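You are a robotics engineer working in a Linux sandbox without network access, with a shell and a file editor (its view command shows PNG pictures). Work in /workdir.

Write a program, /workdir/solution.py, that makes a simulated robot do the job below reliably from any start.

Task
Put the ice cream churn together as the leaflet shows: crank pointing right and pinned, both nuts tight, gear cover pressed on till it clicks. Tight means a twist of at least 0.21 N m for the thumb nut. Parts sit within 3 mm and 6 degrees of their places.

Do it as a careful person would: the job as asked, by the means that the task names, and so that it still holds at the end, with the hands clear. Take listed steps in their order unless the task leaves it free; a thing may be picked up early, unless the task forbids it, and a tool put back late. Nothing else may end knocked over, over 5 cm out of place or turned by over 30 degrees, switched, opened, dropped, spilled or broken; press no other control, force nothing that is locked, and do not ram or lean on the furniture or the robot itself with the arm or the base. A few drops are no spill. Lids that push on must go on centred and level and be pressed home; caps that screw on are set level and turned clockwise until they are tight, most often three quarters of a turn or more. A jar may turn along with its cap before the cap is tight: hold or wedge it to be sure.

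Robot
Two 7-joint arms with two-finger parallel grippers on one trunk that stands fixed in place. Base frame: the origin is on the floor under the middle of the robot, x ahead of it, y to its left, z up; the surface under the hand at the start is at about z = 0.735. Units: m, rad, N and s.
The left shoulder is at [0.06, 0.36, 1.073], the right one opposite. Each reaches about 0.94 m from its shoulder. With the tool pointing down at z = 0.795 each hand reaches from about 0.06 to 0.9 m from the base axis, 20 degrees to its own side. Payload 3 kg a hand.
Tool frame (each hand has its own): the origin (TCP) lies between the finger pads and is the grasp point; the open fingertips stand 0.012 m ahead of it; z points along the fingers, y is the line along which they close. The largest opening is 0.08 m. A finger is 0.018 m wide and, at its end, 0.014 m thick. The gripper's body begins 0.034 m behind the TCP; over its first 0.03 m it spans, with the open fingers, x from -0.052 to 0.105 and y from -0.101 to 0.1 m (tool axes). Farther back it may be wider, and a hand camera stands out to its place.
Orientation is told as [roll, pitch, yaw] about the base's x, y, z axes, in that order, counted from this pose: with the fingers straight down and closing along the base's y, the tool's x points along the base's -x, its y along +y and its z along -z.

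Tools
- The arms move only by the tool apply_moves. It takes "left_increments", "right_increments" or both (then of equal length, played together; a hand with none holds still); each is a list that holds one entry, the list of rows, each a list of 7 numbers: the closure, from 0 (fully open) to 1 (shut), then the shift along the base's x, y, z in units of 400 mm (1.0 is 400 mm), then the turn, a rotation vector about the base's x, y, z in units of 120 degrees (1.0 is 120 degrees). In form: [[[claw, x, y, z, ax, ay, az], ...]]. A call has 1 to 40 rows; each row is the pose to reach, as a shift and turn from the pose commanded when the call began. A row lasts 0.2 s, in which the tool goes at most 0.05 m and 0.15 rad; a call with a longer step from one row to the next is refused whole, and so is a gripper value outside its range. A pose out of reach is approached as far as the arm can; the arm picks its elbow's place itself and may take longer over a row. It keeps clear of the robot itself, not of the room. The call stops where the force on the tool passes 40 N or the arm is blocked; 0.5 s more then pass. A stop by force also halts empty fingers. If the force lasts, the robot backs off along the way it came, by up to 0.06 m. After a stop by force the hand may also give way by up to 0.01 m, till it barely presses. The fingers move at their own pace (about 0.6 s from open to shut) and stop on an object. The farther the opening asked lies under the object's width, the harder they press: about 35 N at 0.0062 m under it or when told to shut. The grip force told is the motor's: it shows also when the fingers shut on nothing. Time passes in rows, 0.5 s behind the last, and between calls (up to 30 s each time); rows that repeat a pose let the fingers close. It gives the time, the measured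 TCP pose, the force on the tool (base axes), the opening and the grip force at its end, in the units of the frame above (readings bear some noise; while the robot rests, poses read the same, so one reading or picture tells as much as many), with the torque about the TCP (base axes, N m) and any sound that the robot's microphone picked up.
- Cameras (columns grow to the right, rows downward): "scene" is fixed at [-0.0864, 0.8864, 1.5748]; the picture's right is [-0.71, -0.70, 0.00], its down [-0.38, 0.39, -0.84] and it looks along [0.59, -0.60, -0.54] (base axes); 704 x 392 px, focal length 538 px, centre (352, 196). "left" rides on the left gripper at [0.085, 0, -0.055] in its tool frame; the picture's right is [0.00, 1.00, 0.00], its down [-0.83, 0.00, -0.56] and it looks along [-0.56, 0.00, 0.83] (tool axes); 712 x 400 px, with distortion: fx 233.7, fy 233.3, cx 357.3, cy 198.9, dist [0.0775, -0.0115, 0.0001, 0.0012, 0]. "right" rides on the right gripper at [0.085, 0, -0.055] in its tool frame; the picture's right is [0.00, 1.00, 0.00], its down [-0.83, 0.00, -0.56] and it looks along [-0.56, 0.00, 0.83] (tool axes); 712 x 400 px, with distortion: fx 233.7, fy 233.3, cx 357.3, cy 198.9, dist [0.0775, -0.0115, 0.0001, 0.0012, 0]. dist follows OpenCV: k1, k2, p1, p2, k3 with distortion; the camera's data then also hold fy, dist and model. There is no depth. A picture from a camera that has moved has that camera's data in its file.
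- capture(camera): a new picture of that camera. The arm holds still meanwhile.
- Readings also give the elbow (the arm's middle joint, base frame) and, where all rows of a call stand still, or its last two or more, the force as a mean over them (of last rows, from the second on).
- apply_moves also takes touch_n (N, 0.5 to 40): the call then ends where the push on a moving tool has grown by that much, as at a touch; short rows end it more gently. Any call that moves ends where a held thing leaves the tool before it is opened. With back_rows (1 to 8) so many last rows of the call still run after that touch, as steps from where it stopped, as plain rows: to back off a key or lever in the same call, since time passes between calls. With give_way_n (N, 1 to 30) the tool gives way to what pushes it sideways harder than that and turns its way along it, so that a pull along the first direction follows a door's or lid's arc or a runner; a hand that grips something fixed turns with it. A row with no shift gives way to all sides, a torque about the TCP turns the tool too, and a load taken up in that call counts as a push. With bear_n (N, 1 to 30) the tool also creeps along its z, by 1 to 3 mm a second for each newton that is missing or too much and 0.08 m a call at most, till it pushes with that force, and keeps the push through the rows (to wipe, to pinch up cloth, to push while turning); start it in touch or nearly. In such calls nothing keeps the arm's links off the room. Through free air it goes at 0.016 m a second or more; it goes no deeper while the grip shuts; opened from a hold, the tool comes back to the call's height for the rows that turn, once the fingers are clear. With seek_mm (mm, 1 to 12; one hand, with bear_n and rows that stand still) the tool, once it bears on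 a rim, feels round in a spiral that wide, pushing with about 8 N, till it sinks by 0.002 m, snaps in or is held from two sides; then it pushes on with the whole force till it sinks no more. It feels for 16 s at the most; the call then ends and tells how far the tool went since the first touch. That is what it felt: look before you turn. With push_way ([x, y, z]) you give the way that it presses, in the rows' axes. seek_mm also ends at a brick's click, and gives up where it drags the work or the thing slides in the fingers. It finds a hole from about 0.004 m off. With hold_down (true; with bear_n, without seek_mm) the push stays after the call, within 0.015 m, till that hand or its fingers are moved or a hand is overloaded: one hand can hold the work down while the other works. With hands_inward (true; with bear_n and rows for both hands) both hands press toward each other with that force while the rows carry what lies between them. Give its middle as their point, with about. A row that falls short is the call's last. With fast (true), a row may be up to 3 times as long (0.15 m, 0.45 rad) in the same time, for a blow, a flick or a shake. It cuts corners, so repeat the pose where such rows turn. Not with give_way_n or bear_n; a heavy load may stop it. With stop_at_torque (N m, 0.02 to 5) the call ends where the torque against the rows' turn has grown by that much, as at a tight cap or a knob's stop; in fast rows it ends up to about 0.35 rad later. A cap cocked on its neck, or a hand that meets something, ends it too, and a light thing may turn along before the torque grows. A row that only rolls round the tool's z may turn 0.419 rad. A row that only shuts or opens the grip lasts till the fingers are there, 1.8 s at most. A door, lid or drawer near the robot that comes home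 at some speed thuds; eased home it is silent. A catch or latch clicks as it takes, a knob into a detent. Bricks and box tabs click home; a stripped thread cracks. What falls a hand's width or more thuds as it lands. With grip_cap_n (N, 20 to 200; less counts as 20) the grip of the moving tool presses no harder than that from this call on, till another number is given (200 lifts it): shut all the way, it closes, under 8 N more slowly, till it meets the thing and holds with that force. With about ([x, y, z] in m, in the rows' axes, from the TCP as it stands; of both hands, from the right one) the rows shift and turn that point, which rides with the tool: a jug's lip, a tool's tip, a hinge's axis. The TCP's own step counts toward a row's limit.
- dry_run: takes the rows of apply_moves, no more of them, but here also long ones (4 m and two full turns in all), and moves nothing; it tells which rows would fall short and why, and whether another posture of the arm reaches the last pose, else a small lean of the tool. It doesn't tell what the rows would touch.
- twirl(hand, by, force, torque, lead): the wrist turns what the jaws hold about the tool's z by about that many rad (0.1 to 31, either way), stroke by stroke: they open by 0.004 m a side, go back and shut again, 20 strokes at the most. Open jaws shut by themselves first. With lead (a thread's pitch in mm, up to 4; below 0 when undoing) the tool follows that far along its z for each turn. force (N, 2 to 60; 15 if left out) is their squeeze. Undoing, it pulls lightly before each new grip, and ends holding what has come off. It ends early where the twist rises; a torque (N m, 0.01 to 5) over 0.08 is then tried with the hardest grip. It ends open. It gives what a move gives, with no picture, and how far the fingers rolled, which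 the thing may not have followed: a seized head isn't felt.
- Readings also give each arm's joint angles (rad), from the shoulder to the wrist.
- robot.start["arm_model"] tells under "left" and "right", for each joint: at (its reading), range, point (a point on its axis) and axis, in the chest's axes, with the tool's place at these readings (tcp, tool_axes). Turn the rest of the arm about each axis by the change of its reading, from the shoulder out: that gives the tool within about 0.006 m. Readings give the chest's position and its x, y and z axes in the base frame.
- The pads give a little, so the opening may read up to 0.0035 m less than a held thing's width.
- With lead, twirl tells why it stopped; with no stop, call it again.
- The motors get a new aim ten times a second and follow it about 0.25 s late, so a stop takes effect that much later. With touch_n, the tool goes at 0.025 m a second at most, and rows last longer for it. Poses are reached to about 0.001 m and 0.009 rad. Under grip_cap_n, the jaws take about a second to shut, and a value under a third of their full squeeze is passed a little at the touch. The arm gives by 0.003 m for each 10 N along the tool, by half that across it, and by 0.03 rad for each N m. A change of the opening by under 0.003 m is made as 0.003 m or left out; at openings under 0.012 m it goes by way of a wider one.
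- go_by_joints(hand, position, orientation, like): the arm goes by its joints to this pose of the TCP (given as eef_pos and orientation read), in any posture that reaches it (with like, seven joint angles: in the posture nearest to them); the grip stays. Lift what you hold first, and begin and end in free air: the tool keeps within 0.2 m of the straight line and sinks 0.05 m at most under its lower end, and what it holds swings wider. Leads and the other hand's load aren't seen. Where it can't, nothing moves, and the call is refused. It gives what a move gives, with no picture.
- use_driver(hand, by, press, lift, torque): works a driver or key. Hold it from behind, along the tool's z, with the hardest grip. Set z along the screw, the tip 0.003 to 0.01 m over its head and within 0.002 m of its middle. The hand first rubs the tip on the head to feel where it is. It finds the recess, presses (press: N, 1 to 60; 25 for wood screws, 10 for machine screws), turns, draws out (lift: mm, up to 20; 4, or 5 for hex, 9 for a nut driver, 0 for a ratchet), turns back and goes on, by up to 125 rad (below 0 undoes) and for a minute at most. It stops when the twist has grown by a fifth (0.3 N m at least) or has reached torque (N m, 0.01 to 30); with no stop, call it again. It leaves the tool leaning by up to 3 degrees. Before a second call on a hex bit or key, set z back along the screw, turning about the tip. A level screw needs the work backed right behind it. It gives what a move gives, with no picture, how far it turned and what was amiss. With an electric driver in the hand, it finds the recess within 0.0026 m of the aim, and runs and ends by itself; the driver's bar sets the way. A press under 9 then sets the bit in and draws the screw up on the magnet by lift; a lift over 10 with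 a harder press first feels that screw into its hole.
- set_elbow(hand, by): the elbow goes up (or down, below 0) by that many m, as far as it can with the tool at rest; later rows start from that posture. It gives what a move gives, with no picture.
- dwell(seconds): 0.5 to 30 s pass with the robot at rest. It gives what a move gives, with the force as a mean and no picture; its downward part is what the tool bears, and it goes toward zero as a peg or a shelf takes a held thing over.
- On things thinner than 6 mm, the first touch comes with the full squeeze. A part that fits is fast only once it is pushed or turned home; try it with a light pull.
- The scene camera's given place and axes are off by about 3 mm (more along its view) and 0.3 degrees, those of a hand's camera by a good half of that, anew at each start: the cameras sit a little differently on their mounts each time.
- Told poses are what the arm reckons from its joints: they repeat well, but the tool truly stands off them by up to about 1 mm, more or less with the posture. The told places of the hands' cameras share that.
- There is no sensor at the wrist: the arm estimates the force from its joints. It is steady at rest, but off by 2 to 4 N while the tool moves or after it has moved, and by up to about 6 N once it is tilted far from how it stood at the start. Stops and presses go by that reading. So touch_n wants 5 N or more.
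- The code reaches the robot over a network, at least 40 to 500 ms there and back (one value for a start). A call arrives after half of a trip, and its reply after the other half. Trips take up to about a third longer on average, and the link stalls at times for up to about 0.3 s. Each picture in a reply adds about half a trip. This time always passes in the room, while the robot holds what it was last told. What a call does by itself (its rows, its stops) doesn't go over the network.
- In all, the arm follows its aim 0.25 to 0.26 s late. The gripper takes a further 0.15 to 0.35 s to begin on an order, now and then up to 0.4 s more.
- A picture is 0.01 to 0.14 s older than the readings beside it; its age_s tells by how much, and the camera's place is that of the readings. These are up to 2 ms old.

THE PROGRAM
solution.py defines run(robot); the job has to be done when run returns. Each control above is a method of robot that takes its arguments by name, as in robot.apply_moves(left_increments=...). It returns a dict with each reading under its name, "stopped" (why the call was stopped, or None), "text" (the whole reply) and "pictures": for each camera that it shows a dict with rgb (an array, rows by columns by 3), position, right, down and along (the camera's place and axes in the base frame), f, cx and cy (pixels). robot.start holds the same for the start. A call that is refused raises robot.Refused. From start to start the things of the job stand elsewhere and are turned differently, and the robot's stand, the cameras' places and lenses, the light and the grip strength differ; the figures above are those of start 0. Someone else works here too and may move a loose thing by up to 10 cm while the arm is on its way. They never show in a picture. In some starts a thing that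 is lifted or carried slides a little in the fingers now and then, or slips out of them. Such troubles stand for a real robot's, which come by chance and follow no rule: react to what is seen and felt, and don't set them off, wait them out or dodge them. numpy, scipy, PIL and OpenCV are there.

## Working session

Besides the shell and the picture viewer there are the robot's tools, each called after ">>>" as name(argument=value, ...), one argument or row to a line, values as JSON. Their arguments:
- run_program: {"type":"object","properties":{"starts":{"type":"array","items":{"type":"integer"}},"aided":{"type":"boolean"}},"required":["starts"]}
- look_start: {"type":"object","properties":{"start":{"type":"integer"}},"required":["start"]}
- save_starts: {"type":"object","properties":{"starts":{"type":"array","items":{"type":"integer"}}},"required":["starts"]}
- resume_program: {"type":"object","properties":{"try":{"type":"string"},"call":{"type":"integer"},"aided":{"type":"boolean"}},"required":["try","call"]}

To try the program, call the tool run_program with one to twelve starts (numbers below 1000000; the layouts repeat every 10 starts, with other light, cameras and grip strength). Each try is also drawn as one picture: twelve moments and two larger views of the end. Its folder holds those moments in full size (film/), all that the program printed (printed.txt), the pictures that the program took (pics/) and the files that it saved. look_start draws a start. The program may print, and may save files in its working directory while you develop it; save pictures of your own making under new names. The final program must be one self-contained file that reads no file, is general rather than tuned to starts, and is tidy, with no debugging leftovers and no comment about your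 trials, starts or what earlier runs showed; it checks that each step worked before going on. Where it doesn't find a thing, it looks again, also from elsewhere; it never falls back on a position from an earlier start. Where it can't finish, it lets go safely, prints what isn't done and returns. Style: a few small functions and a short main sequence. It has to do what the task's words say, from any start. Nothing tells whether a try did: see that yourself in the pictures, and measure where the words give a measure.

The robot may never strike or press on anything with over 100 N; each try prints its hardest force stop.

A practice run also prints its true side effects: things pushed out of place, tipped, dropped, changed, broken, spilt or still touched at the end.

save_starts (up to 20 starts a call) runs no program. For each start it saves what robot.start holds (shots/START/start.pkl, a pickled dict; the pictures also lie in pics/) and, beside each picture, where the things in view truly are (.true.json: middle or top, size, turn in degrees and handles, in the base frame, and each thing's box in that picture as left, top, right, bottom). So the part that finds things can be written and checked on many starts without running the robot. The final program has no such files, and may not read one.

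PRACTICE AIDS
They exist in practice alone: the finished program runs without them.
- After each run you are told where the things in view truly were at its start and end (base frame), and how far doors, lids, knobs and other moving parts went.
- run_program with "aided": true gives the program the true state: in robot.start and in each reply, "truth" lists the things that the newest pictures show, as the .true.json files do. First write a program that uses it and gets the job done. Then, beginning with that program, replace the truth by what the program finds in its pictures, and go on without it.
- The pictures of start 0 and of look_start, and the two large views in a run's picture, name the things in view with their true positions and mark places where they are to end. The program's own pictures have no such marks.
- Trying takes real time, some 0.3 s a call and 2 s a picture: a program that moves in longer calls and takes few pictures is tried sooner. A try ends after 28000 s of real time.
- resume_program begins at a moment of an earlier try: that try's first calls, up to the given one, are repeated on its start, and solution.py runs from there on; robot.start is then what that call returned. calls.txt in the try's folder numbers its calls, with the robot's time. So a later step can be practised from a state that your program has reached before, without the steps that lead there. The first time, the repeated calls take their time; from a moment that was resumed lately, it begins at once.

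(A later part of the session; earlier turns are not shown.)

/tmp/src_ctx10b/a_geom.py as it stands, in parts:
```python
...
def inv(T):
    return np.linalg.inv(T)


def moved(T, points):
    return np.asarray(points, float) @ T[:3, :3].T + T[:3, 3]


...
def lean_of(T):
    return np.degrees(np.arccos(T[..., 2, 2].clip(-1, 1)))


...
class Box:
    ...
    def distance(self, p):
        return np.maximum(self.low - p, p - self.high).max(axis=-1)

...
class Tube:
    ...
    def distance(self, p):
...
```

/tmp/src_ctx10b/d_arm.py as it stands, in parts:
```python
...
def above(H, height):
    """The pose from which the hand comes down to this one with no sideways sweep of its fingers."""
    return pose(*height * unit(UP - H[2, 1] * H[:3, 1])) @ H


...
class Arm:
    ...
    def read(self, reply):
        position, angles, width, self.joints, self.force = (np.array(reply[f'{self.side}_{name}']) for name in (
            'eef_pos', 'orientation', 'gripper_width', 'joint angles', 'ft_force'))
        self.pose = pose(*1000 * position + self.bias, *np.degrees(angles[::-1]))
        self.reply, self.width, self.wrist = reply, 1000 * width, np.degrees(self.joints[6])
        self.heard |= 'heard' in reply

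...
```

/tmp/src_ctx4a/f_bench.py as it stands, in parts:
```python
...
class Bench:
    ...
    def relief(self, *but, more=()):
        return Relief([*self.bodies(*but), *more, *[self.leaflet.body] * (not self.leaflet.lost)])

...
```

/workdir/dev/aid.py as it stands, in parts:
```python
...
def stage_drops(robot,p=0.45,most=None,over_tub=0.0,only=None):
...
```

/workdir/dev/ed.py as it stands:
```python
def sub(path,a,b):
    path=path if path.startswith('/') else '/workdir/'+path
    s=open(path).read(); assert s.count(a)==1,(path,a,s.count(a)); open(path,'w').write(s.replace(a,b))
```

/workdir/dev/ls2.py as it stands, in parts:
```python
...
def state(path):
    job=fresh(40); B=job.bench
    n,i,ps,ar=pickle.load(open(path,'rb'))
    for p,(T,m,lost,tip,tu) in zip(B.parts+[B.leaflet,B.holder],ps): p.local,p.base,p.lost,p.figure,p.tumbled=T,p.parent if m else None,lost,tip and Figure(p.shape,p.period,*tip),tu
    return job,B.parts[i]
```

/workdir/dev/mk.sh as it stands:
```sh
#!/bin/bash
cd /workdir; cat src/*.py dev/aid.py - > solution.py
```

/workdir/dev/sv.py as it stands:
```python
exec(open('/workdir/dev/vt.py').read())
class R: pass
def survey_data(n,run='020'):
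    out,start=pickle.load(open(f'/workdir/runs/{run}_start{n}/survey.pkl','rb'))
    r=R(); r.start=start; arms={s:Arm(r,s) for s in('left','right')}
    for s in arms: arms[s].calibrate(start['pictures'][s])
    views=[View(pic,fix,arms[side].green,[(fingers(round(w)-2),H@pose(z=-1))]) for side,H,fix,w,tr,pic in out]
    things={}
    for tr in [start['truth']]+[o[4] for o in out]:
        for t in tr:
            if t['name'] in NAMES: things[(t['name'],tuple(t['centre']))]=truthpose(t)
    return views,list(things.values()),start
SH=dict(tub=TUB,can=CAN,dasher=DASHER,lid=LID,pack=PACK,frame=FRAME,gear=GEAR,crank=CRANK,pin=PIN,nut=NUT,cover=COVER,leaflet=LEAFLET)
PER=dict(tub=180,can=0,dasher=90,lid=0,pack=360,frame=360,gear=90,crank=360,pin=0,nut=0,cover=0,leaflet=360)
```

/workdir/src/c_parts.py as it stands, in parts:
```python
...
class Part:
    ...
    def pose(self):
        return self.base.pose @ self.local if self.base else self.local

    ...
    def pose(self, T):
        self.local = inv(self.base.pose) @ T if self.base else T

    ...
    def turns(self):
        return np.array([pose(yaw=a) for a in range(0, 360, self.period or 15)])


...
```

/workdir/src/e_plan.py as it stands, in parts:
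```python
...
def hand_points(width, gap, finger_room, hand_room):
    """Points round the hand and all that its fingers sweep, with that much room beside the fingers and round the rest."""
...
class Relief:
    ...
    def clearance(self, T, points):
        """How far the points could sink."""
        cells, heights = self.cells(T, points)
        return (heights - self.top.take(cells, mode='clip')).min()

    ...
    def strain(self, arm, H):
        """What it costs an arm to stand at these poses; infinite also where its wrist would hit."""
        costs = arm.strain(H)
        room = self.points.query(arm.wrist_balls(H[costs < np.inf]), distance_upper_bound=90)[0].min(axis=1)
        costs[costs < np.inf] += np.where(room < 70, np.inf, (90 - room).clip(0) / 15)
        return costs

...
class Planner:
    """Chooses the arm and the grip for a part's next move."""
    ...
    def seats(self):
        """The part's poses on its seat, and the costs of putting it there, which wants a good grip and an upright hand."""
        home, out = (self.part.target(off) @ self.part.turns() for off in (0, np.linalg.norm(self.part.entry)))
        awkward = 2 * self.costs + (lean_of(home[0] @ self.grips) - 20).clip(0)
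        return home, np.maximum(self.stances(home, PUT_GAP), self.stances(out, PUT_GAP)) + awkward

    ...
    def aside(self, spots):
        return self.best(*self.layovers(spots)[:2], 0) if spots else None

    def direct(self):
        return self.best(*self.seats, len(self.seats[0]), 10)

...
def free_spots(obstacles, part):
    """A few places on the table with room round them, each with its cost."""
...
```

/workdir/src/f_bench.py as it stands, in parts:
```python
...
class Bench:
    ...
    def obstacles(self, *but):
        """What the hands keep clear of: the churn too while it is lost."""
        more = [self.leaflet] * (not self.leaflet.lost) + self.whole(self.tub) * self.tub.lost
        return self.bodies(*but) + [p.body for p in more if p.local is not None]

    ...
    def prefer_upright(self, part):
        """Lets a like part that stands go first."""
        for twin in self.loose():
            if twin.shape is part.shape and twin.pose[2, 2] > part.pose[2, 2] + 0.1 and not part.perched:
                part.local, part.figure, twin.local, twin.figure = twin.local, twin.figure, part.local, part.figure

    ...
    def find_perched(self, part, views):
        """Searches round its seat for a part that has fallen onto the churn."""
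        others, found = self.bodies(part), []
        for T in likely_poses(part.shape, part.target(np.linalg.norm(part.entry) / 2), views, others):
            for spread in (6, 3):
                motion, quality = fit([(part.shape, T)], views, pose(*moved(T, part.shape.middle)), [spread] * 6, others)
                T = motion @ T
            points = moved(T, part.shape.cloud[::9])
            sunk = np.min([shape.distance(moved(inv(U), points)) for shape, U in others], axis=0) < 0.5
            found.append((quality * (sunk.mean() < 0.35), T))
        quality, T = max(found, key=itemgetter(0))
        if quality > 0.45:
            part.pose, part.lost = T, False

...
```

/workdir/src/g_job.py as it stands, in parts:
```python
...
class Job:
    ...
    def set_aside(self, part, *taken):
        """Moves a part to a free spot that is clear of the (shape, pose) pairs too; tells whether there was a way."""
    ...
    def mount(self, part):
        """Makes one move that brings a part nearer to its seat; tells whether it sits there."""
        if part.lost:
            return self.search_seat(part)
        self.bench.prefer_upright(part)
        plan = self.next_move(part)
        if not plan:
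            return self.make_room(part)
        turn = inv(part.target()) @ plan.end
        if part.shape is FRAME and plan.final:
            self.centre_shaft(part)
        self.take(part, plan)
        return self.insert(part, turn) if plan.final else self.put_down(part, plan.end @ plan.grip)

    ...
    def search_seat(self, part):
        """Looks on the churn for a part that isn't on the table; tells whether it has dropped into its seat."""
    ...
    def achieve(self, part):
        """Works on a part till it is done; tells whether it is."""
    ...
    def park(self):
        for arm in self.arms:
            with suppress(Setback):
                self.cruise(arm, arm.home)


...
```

```bash
cd /workdir && for s in 83 86; do echo "##### $s"; awk '/===== lid/{p=1} p' runs/053_start$s/log.txt | grep -vE 'wide LOST|pinch' | cut -c1-190 | head -32; done;  for s in 84; do echo "##### $s"; awk '/===== frame/{p=1} p' runs/053_start$s/log.txt | grep -vE 'wide LOST|pinch' | cut -c1-190 | head -45; done
```

```text
##### 83
#133 ===== lid t=296 cpu 91
#133 take lid left (732.1 303.5 759.0 -46.9 0.0 0.0) -> (725.1 80.2 864.0 -17.1 0.0 0.0) cpu 92
#136   meas lid q0.76 d (0.2 0.1 0.0 0.0) true-est (0.8 0.3 -0.0) yaw 0 tilt 0/0
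#139   meas lid q0.64 d (0.4 -0.0 0.0 0.0) true-est (0.6 0.0 -0.0) yaw 0 tilt 0/0
#143   took w25.3
#147   held lid q0.60 d (0.2 0.1 0.1 -0.0 0.2 -0.0) true-est (0.5 -0.3 0.6) yaw 0 tilt 0/0
#149 STAGED PERCH lid (3.9 -0.8 0.0 2.7 -3.3 -3.1)
#150 RECOVER staged 3
#186   meas lid q0.27 d (-1.0 -1.2 0.0 -0.0) true-est (11.0 0.0 21.0) yaw 0 tilt 72/0
#186 find SEATED lid False true-est (11.0 0.0 21.0) yaw 0 tilt 72/0
#186 find PERCHED lid LOST
#186 RECOVER the lid is nowhere to be seen
#203 UNTWIST left (2.2 0.6 -2.4 2.5 0.4 1.1 -0.4)
#220   meas lid q0.25 d (-1.2 -0.8 0.0 -0.0) true-est (11.2 -0.4 21.0) yaw 0 tilt 72/0
#220 find SEATED lid False true-est (11.2 -0.4 21.0) yaw 0 tilt 72/0
#220 find PERCHED lid (1.3 -0.0 -82.8 11.5 1.7 -4.6) true-est (8.5 -2.0 103.8) yaw 0 tilt 72/5
#223   meas tub q0.62 d (0.4 -0.5 0.0 0.2) true-est (-0.0 1.1 -0.2) yaw -0 tilt 0/0
#226   meas tub q0.59 d (-0.0 0.1 0.0 0.0) true-est (0.0 1.0 -0.2) yaw -0 tilt 0/0
#232 PULLED (725.6 80.4 735.0 -2.1 0.0 0.0) [('right', '(718.8 -86.6 939.0 88.1 0.2 -0.3)')]
#235 CHECK lost ['tub', 'lid']
#242 find tub wide (719.4 19.3 809.2) yaw -1 tilt 0 true-est (0.6 0.7 -0.2) yaw 0 tilt 0/0
#265   meas lid q0.20 d (-1.7 -2.1 0.0 -0.0) true-est (11.9 3.1 21.0) yaw 0 tilt 72/0
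#265 find SEATED lid False true-est (11.9 3.1 21.0) yaw 0 tilt 72/0
#265 find PERCHED lid LOST
#265 RECOVER the lid is nowhere to be seen
#283 UNTWIST left (2.2 0.6 -2.4 2.5 0.4 1.1 -0.4)
#299   meas lid q0.21 d (-1.7 -2.3 0.0 -0.0) true-est (11.9 3.2 21.0) yaw 0 tilt 72/0
#299 find SEATED lid False true-est (11.9 3.2 21.0) yaw 0 tilt 72/0
#299 find PERCHED lid LOST
#299 RECOVER the lid is nowhere to be seen
##### 86
#75 ===== lid t=196 cpu 64
#75 take lid left (741.2 307.7 759.0 -36.0 0.0 0.0) -> (724.5 81.8 864.0 -29.8 0.0 0.0) cpu 65
#78   meas lid q0.66 d (0.0 -0.1 0.0 0.0) true-est (-0.2 0.2 -0.0) yaw 0 tilt 0/0
#81   meas lid q0.57 d (0.4 -0.2 0.0 0.0) true-est (0.2 0.1 -0.0) yaw 0 tilt 0/0
#85   took w24.8
#89   held lid q0.59 d (-0.2 -0.0 -0.5 0.0 0.4 0.0) true-est (0.2 0.1 0.8) yaw 0 tilt 0/0
#91 STAGED PERCH lid (4.4 1.7 0.0 -3.2 1.6 -7.2)
#92 RECOVER staged 3
#128   meas lid q0.20 d (-0.8 -1.5 0.0 -0.0) true-est (1.3 1.7 26.0) yaw 0 tilt 37/0
#128 find SEATED lid False true-est (1.3 1.7 26.0) yaw 0 tilt 37/0
#128 find PERCHED lid (-6.2 0.5 27.8 46.9 28.8 24.4) true-est (0.1 -0.7 0.4) yaw 0 tilt 37/37
#130   meas tub q0.63 d (-0.2 0.2 0.0 0.0) true-est (0.7 -0.6 -0.2) yaw -0 tilt 0/0
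#133   meas tub q0.59 d (-0.0 -0.1 0.0 -0.0) true-est (0.7 -0.5 -0.2) yaw -0 tilt 0/0
#139 PULLED (725.5 81.4 735.0 0.2 0.0 0.0) [('left', '(724.4 248.9 937.9 -89.5 0.0 -0.4)')]
#141 CHECK lost ['tub', 'lid']
#148 find tub wide (724.7 142.4 809.2) yaw -0 tilt 0 true-est (0.3 0.6 -0.2) yaw 0 tilt 0/0
#151   OFFSET (1.6 -0.9 -1.7)
#172   meas lid q0.19 d (0.1 -2.3 0.0 -0.0) true-est (1.2 2.6 26.0) yaw 0 tilt 37/0
#172 find SEATED lid False true-est (1.2 2.6 26.0) yaw 0 tilt 37/0
#172 find PERCHED lid (-5.9 0.7 28.0 40.1 31.0 21.0) true-est (0.6 -0.8 0.2) yaw 0 tilt 37/37
#174   meas tub q0.77 d (-0.2 0.9 0.0 0.3) true-est (0.5 -0.3 -0.2) yaw -0 tilt 0/0
#177   meas tub q0.73 d (-0.0 -0.1 0.0 0.0) true-est (0.5 -0.2 -0.2) yaw -0 tilt 0/0
#183 PULLED (724.7 142.4 735.0 -0.2 0.0 0.0) [('left', '(723.8 -24.6 937.6 -90.2 0.0 0.0)')]
#185 CHECK lost ['tub', 'lid']
#186 UNTWIST left (2.0 0.7 -2.2 2.5 0.6 1.2 -0.6)
#194 find tub wide (726.5 80.7 809.2) yaw 0 tilt 0 true-est (-0.5 0.3 -0.2) yaw -0 tilt 0/0
#218   meas lid q0.18 d (-1.6 -0.2 -0.0 -0.0) true-est (2.1 1.1 26.0) yaw 0 tilt 37/0
#218 find SEATED lid False true-est (2.1 1.1 26.0) yaw 0 tilt 37/0
#218 find PERCHED lid (-6.0 1.3 27.8 -11.8 35.7 -8.8) true-est (-0.1 -0.7 0.3) yaw 0 tilt 37/37
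#220   meas tub q0.63 d (-0.8 0.8 0.0 0.0) true-est (0.3 -0.5 -0.2) yaw -0 tilt 0/0
#223   meas tub q0.61 d (-0.0 -0.1 -0.0 -0.1) true-est (0.3 -0.4 -0.2) yaw -0 tilt 0/0
#229 PULLED (726.5 80.7 735.0 0.2 0.0 0.0) [('left', '(725.4 247.8 938.5 -89.7 -0.2 -0.1)')]
##### 84
#141 ===== frame t=308 cpu 76
#146   churn d (-0.5 0.2 -0.1) true-est (0.0 -0.5 -0.2) yaw 0
#155   churn d (0.2 0.0 0.0) true-est (-0.2 -0.6 -0.2) yaw 0
#160 take frame right (852.6 -158.3 753.7 -12.6 -18.0 0.0) -> (684.0 82.3 881.6 0.1 -18.0 -0.0) cpu 83
#164   meas frame q0.84 d (0.1 0.1 0.0 0.0) true-est (-2.2 -0.6 -0.3) yaw -0 tilt 0/0
#167   meas frame q0.71 d (-0.4 -0.5 0.0 0.1) true-est (-1.7 -0.1 -0.3) yaw -1 tilt 0/0
#171   took w22.0
#175   held frame q0.72 d (-0.3 -0.1 -0.8 0.1 -0.1 -0.0) true-est (-1.5 -0.9 0.8) yaw -0 tilt 0/0
#177 STAGED PERCH frame (-2.6 -0.8 0.0 0.5 2.8 9.6)
#178 RECOVER staged 6
#215   meas frame q0.23 d (-1.7 0.1 0.0 -0.7) true-est (-7.7 0.0 7.7) yaw 1 tilt 19/0
#215 find SEATED frame False true-est (-7.7 0.0 7.7) yaw 1 tilt 19/0
#215 find PERCHED frame (-5.8 0.6 18.4 -0.3 -19.0 0.0) true-est (-2.0 -0.3 -0.5) yaw 0 tilt 19/19
#218   OFFSET (1.0 -0.3 5.2)
#218   churn d (-0.5 -0.3 -0.0) true-est (0.3 -0.3 -0.2) yaw 0
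#219     l (725.7 82.0 917.9 0.0 -0.8 -0.1) F (-2.2 1.5 1.8) w22.0 TOUCH 
#219 RECOVER the hand has met something
#223   OFFSET (1.8 0.1 3.8)
#223   churn d (-0.1 0.1 -0.0) true-est (0.4 -0.3 -0.2) yaw 0
#224     l (724.3 82.3 919.6 -0.0 -0.5 0.1) F (1.1 1.8 3.5) w22.0 TOUCH 
#224 RECOVER the hand has met something
#228   OFFSET (0.8 0.0 3.8)
#228   churn d (-0.1 0.0 0.0) true-est (0.5 -0.4 -0.2) yaw 0
#229     l (725.5 81.7 919.5 -0.1 -0.6 -0.3) F (0.0 1.1 3.9) w22.0 TOUCH 
#229 RECOVER the hand has met something
```

```bash
cd /workdir && for s in 85 89; do echo "##### $s"; awk '/===== pin/{p=1} p' runs/053_start$s/log.txt | grep -vE 'pinch' | cut -c1-190 | head -40; done; cat dev/lv.py
```

```text
##### 85
#624 ===== pin t=1492 cpu 227
#624 take pin right (625.3 -65.2 771.1 86.6 -18.0 0.0) -> (625.2 79.8 898.6 48.2 -18.0 0.0) cpu 228
#627   meas pin q0.48 d (-0.5 1.8 0.0 -0.0) true-est (-1.4 -0.6 0.1) yaw 0 tilt 0/0
#630   meas pin q0.55 d (0.7 0.4 0.0 -0.0) true-est (-0.7 -0.1 0.1) yaw 0 tilt 0/0
#634   took w13.4
#638   held pin q0.69 d (-0.1 -0.0 -0.2 0.0 0.0 0.0) true-est (0.5 -0.4 0.5) yaw 0 tilt 1/1
#640     r (623.7 72.8 930.9 49.4 -17.9 8.0) F (-1.0 0.6 0.4) w23.5  {'heard': 'thud'}
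#640 STAGED PERCH pin (-0.4 -7.8 0.0 4.1 5.5 4.4)
#641 RECOVER staged 12
#654 find pin wide LOST
#668 find pin wide LOST
#680   meas pin q0.29 d (0.1 -0.6 0.0 -0.0) true-est (115.0 -49.0 -123.4) yaw 0 tilt 90/0
#680 find SEATED pin False true-est (115.0 -49.0 -123.4) yaw 0 tilt 90/0
#680 find PERCHED pin LOST
#680 RECOVER the pin is nowhere to be seen
#689 find pin wide LOST
#697 UNTWIST left (2.2 0.6 -2.4 2.5 0.4 1.1 -0.4)
#704 find pin wide LOST
#714   meas pin q0.28 d (0.4 -0.6 0.0 -0.0) true-est (114.8 -49.0 -123.4) yaw 0 tilt 90/0
#714 find SEATED pin False true-est (114.8 -49.0 -123.4) yaw 0 tilt 90/0
#714 find PERCHED pin (92.1 -6.3 125.6 -52.9 -15.3 99.0) true-est (35.9 -36.5 -228.4) yaw 0 tilt 90/99
#714 take pin left (696.7 59.9 985.7 -136.7 50.7 0.8) -> (624.6 82.1 893.0 -11.8 -48.0 -0.0) cpu 262
#718   meas pin q0.20 d (-0.2 0.3 1.7 0.0) true-est (37.3 -35.6 -228.4) yaw 0 tilt 90/99
#722   meas pin q0.19 d (-1.3 0.5 1.0 0.0) true-est (38.9 -35.9 -228.4) yaw 0 tilt 90/99
#722 RECOVER the pin does not lie as planned
#732 find pin wide LOST
#748 find pin wide LOST
#749 UNTWIST right (0.9 -0.7 -0.9 2.5 -0.6 1.2 0.4)
#761   meas pin q0.28 d (0.1 -0.7 0.0 -0.0) true-est (115.0 -48.9 -123.4) yaw 0 tilt 90/0
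#761 find SEATED pin False true-est (115.0 -48.9 -123.4) yaw 0 tilt 90/0
#761 find PERCHED pin (64.1 14.8 119.1 77.5 -39.1 4.4) true-est (52.5 -56.7 -238.5) yaw 0 tilt 90/39
#761 take pin left (688.7 79.0 1011.1 -82.5 20.8 6.5) -> (624.6 82.7 898.6 -26.8 -18.0 0.0) cpu 278
#764   meas pin q0.21 d (3.2 -2.4 -2.4 -0.0) true-est (49.6 -60.4 -238.5) yaw 0 tilt 90/39
#768   meas pin q0.21 d (0.2 -0.0 -0.2 -0.0) true-est (49.6 -60.7 -238.5) yaw 0 tilt 90/39
#768 RECOVER the pin does not lie as planned
#777 find pin wide LOST
#787 UNTWIST left (2.2 0.6 -2.4 2.5 0.4 1.1 -0.4)
#794 find pin wide LOST
#807   meas pin q0.29 d (-0.0 -0.6 0.0 -0.0) true-est (115.2 -49.1 -123.4) yaw 0 tilt 90/0
#807 find SEATED pin False true-est (115.2 -49.1 -123.4) yaw 0 tilt 90/0
##### 89
#725 ===== pin t=1777 cpu 266
#725 take pin right (625.7 -68.4 771.3 73.1 -12.0 0.0) -> (627.6 81.0 898.8 31.1 -12.0 0.0) cpu 267
#728   meas pin q0.57 d (-0.4 0.0 0.0 0.0) true-est (-1.5 1.6 0.1) yaw 0 tilt 0/0
#731   meas pin q0.61 d (0.4 -0.0 0.0 0.0) true-est (-1.2 1.8 0.1) yaw 0 tilt 0/0
#735   took w13.4
#739   held pin q0.54 d (-0.0 0.0 -0.0 -0.0 0.0 0.0) true-est (-0.9 1.8 0.2) yaw 0 tilt 1/0
#741 STAGED PERCH pin (4.8 6.2 0.0 6.9 9.1 0.2)
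#742 RECOVER staged 12
#755 find pin wide LOST
#763 UNTWIST left (2.2 0.6 -2.4 2.5 0.4 1.1 -0.4)
#770 find pin wide LOST
#782   meas pin q0.27 d (-0.5 0.7 0.0 -0.0) true-est (26.5 35.4 -25.4) yaw 0 tilt 115/0
#782 find SEATED pin False true-est (26.5 35.4 -25.4) yaw 0 tilt 115/0
#782 find PERCHED pin LOST
#782 RECOVER the pin is nowhere to be seen
#791 find pin wide LOST
#805 find pin wide LOST
#815   meas pin q0.27 d (-0.2 0.9 0.0 -0.0) true-est (26.2 35.2 -25.4) yaw 0 tilt 115/0
#815 find SEATED pin False true-est (26.2 35.2 -25.4) yaw 0 tilt 115/0
#815 find PERCHED pin LOST
#815 RECOVER the pin is nowhere to be seen
#816 UNTWIST left (0.9 -0.7 -0.9 2.5 -0.6 1.2 0.4)
#826 find pin wide LOST
#840 find pin wide LOST
#841 UNTWIST right (1.0 -0.7 -1.0 2.5 -0.6 1.2 0.4)
#851   meas pin q0.25 d (-0.3 0.8 0.0 -0.0) true-est (26.3 35.3 -25.4) yaw 0 tilt 115/0
#851 find SEATED pin False true-est (26.3 35.3 -25.4) yaw 0 tilt 115/0
#851 find PERCHED pin LOST
#851 RECOVER the pin is nowhere to be seen
exec(open('/workdir/dev/sv.py').read())
def rundir(r): return glob.glob(f'/workdir/runs/{r}*')[0]
def recs(r): return pickle.load(open(rundir(r)+'/views.pkl','rb'))
def pics(r): return sorted([f for f in glob.glob(rundir(r)+'/pics/*.png') if not os.path.basename(f).startswith('000')],key=lambda f:int(os.path.basename(f).split('_')[0]))
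def getview(r,n):
    R_=recs(r); i=[x[0] for x in R_].index(n); _,side,H,fix,green,w,tr,parts=R_[i]
    path=pics(r)[i-len(R_)][:-4]; d=json.load(open(path+'.json')); d['rgb']=np.array(Image.open(path+'.png').convert('RGB'))
    v=View(d,fix,green,[(fingers(round(w)-2),H@pose(z=-1))]); v.hand=H; v.parts=parts; v.truth=tr
    v.bodies=[(SH[a],T) for a,T,lost,b in parts if not lost]
    return v
def show(r,ns,box=(0,0,712,400),S=1,cols=2,over=False):
    ims=[]
    for n in ns:
        v=getview(r,n); ims.append(overlay(v,v.bodies,S,box=box,maxw=2000) if over else cv2.resize(v.image[box[1]:box[3],box[0]:box[2]],None,fx=S,fy=S,interpolation=cv2.INTER_CUBIC).clip(0,255).astype(np.uint8))
    mont(ims,'/tmp/m.png',cols)
```

```bash
cd /workdir && cat dev/ls2.py | head -40; ls runs/053_start86/state_*.pkl | sed 's/.*state_//' | sort -n | head -30 | tr '\n' ' '
```

```text
exec(open("/workdir/dev/mc.py").read().rsplit("if __name__",1)[0])
def state(path):
    job=fresh(40); B=job.bench
    n,i,ps,ar=pickle.load(open(path,'rb'))
    for p,(T,m,lost,tip,tu) in zip(B.parts+[B.leaflet,B.holder],ps): p.local,p.base,p.lost,p.figure,p.tumbled=T,p.parent if m else None,lost,tip and Figure(p.shape,p.period,*tip),tu
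    return job,B.parts[i]
0.pkl 10.pkl 22.pkl 31.pkl 53.pkl 75.pkl 94.pkl 118.pkl 128.pkl 139.pkl 162.pkl 172.pkl 183.pkl 208.pkl 218.pkl 229.pkl 252.pkl 262.pkl 274.pkl 300.pkl 310.pkl 321.pkl 344.pkl 354.pkl 366.pkl 392.pkl 403.pkl 414.pkl 437.pkl 447.pkl 
```

```bash
cd /workdir && export OMP_NUM_THREADS=1 OPENBLAS_NUM_THREADS=1 && cat > /tmp/t1.py <<'EOF'
exec(open('/workdir/dev/ls2.py').read())
job,p=state('/workdir/runs/053_start86/state_128.pkl'); B=job.bench
print(p.name,p.lost,p.perched,p.pose.round(2))
P=Planner(job.arms,p,B.obstacles(p))
print('picks',P.picks.min(),np.isfinite(P.picks).sum(), len(P.grips))
hands=(p.pose@p.turns())[:,None]@P.grips
c=np.stack([P.relief.strain(a,hands) for a in job.arms],1)
print(np.isfinite(c).sum())
idx=np.argwhere(np.isfinite(c).any(axis=1))
for pl,g in idx[:20]:
    H=hands[pl,g]; print(pl,g,'lean %.0f'%lean_of(H),[round(float(P.relief.clearance(T,hand_points(P.widths[g],16,0,4))),1) for T in (H,above(H,40))], H[2,1].round(2))
print(P.seats[1].min(), P.direct(), bool(P.aside(free_spots(B.obstacles(p),p))))
EOF
python /tmp/t1.py
```

```text
lid False True [[  0.6  -0.5   0.6 718.3]
 [  0.6   0.8   0.   82.2]
 [ -0.5   0.4   0.8 867.8]
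 [  0.    0.    0.    1. ]]
picks inf 0 10
0
0.5586545858260427 None False
```

```bash
cd /workdir && cat > /tmp/e.py <<'EOF'
exec(open('/workdir/dev/ed.py').read())
sub('src/g_job.py','''            return self.search_seat(part)
        self.bench.prefer_upright(part)
''','''            return self.search_seat(part)
        if part.perched and self.set_aside(part):  # on the table it is plainer how it lies
            return False
        self.bench.prefer_upright(part)
''')
sub('src/f_bench.py','''            sunk = np.min([shape.distance(moved(inv(U), points)) for shape, U in others], axis=0) < 0.5
            found.append((quality * (sunk.mean() < 0.35), T))
''','''            room = np.min([shape.distance(moved(inv(U), points)) for shape, U in others], axis=0)
            found.append((quality * (room.min() < 5 and np.mean(room < 0.5) < 0.35), T))  # neither afloat nor sunk in
''')
EOF
python /tmp/e.py; awk 'length>125{print FILENAME": "FNR": "length}' src/*.py; grep -n "gear does not lie\|RECOVER" runs/05[23]_start*/log.txt 2>/dev/null | grep -i gear | head; cat runs/052_start10*/printed.txt | sort | uniq -c | sort -rn | head -20
```

```text
src/b_see.py: 243: 130
src/b_see.py: 255: 129
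src/b_see.py: 265: 141
src/c_parts.py: 44: 127
src/e_plan.py: 128: 130
src/e_plan.py: 181: 131
src/e_plan.py: 225: 126
src/g_job.py: 205: 126
runs/053_start81/log.txt:135:#336 RECOVER the gear does not lie as planned
runs/053_start82/log.txt:173:#475 RECOVER the gear does not lie as planned
runs/053_start88/log.txt:122:#295 RECOVER the gear does not lie as planned
     19 pack: the pack is not on its seat
      7 gear: the gear does not lie as planned
      2 nut: stopped in row 5 (left hand): the held thing left the tool; the commanded pose is now the measured one
      2 can: stopped in row 6 (left hand): the held thing left the tool; the commanded pose is now the measured one
      1 pin: stopped in row 5 (right hand): the held thing left the tool; the commanded pose is now the measured one
      1 pack: stopped in row 5 (left hand): the held thing left the tool; the commanded pose is now the measured one
      1 nut: something has been moved
      1 lid: stopped in row 6 (left hand): the held thing left the tool; the commanded pose is now the measured one
      1 lid: something has been moved
      1 gear: something has been moved
      1 frame: stopped in row 5 (right hand): the held thing left the tool; the commanded pose is now the measured one
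      1 dasher: stopped in row 5 (left hand): the held thing left the tool; the commanded pose is now the measured one
      1 can: the can does not go in
      1 Not done: pack, pack, frame, nut, nut, gear, cover, crank, pin
      1 Not done: can, dasher, lid, pack, pack, frame, nut, nut, gear, cover, crank, pin
```

```bash
cd /workdir && awk '/===== gear/{p=1} p' runs/053_start80/log.txt | cut -c1-200 | head -24
```

```text
#292 ===== gear t=935 cpu 114
#292 take gear right (749.3 -131.0 761.5 96.0 -6.0 0.0) -> (722.6 86.9 897.5 33.0 -6.0 0.0) cpu 118
#294   meas gear q0.67 d (-1.0 -0.3 0.0 -0.0) true-est (-0.1 0.3 -0.0) yaw 0 tilt 0/0
#297   meas gear q0.62 d (-0.3 -0.3 0.0 -0.1) true-est (-0.2 0.7 -0.0) yaw 0 tilt 0/0
#301   took w16.9
#302     r (749.6 -133.2 900.7 95.4 -6.3 0.3) F (0.0 0.3 -1.1) w0.0 the held thing left the tool 
#302 RECOVER stopped in row 5 (right hand): the held thing left the tool; the commanded pose is now the measured one
#303    pinch w0.0 (749.5 -133.2 900.9 95.4 -6.3 0.3) F (-0.2 0.3 -0.7) true-est (-2.3 -1.8 1.0) yaw -0 tilt 0/0
#315 find gear wide (732.9 -140.0 748.0) yaw 98 tilt 0 
#326 find gear near (733.2 -140.3 748.0) yaw -172 tilt 0 true-est (-0.2 -0.7 -0.0) yaw 1 tilt 0/0
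#326 take gear right (732.5 -140.6 761.5 23.1 -6.0 -0.0) -> (722.5 87.1 897.5 18.0 -6.0 0.0) cpu 145
#329   meas gear q0.60 d (0.4 0.1 0.0 0.5) true-est (0.1 -0.6 -0.0) yaw 0 tilt 0/0
#332   meas gear q0.58 d (0.4 0.0 0.0 0.4) true-est (0.5 -0.5 -0.0) yaw 0 tilt 0/0
#336   took w16.9
#340   held gear q0.61 d (0.1 0.1 -0.8 -0.1 -0.1 0.0) true-est (1.0 -0.7 0.7) yaw -1 tilt 0/0
#340   churn d (-0.3 -0.5 0.4) true-est (-2.1 -1.3 -0.2) yaw -1
#343   in gear (0.2 -0.2 -0.7 -0.2 0.2 -0.3)
#347   meas gear q0.69 d (0.2 -0.6 0.0 0.1) true-est (0.6 -0.2 0.0) yaw -0 tilt 0/0
#347 ===== cover t=1060 cpu 147
#347 take cover right (714.3 -256.3 753.0 16.5 -6.0 0.0) -> (722.7 86.7 897.5 33.4 -6.0 0.0) cpu 149
#349   meas cover q0.76 d (-0.6 -1.2 0.0 0.0) true-est (0.0 -0.6 -0.3) yaw 0 tilt 0/0
#352   meas cover q0.60 d (0.0 0.0 0.0 0.0) true-est (0.0 -0.6 -0.3) yaw 0 tilt 0/0
#356   took w44.8
#360   held cover q0.54 d (1.4 0.2 -1.8 0.2 2.6 -0.2) true-est (-0.8 -1.3 1.9) yaw 0 tilt 0/3
ctx7: dislodge (pull tub by ear) works on robot (039_start7).
ctx7: lying pack stood up OK (040_start18); grazing grips cost +4.
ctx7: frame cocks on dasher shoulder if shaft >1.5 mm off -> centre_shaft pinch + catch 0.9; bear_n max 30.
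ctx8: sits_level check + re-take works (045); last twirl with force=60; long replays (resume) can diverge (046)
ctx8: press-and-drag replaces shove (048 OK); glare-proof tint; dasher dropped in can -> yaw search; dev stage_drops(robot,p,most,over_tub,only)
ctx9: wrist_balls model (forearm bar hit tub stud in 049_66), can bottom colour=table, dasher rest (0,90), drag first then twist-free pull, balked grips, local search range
```

```bash
cd /workdir && bash dev/mk.sh <<'EOF'
def run(robot):
    stage_drops(robot,1.0,most={'can':2},only=['can'])
    job=Job(robot)
    for part in job.bench.parts[:2]:
        if not job.achieve(part): print('Not done',part.name); break
    job.park()
EOF
```

```text
(no output)
```

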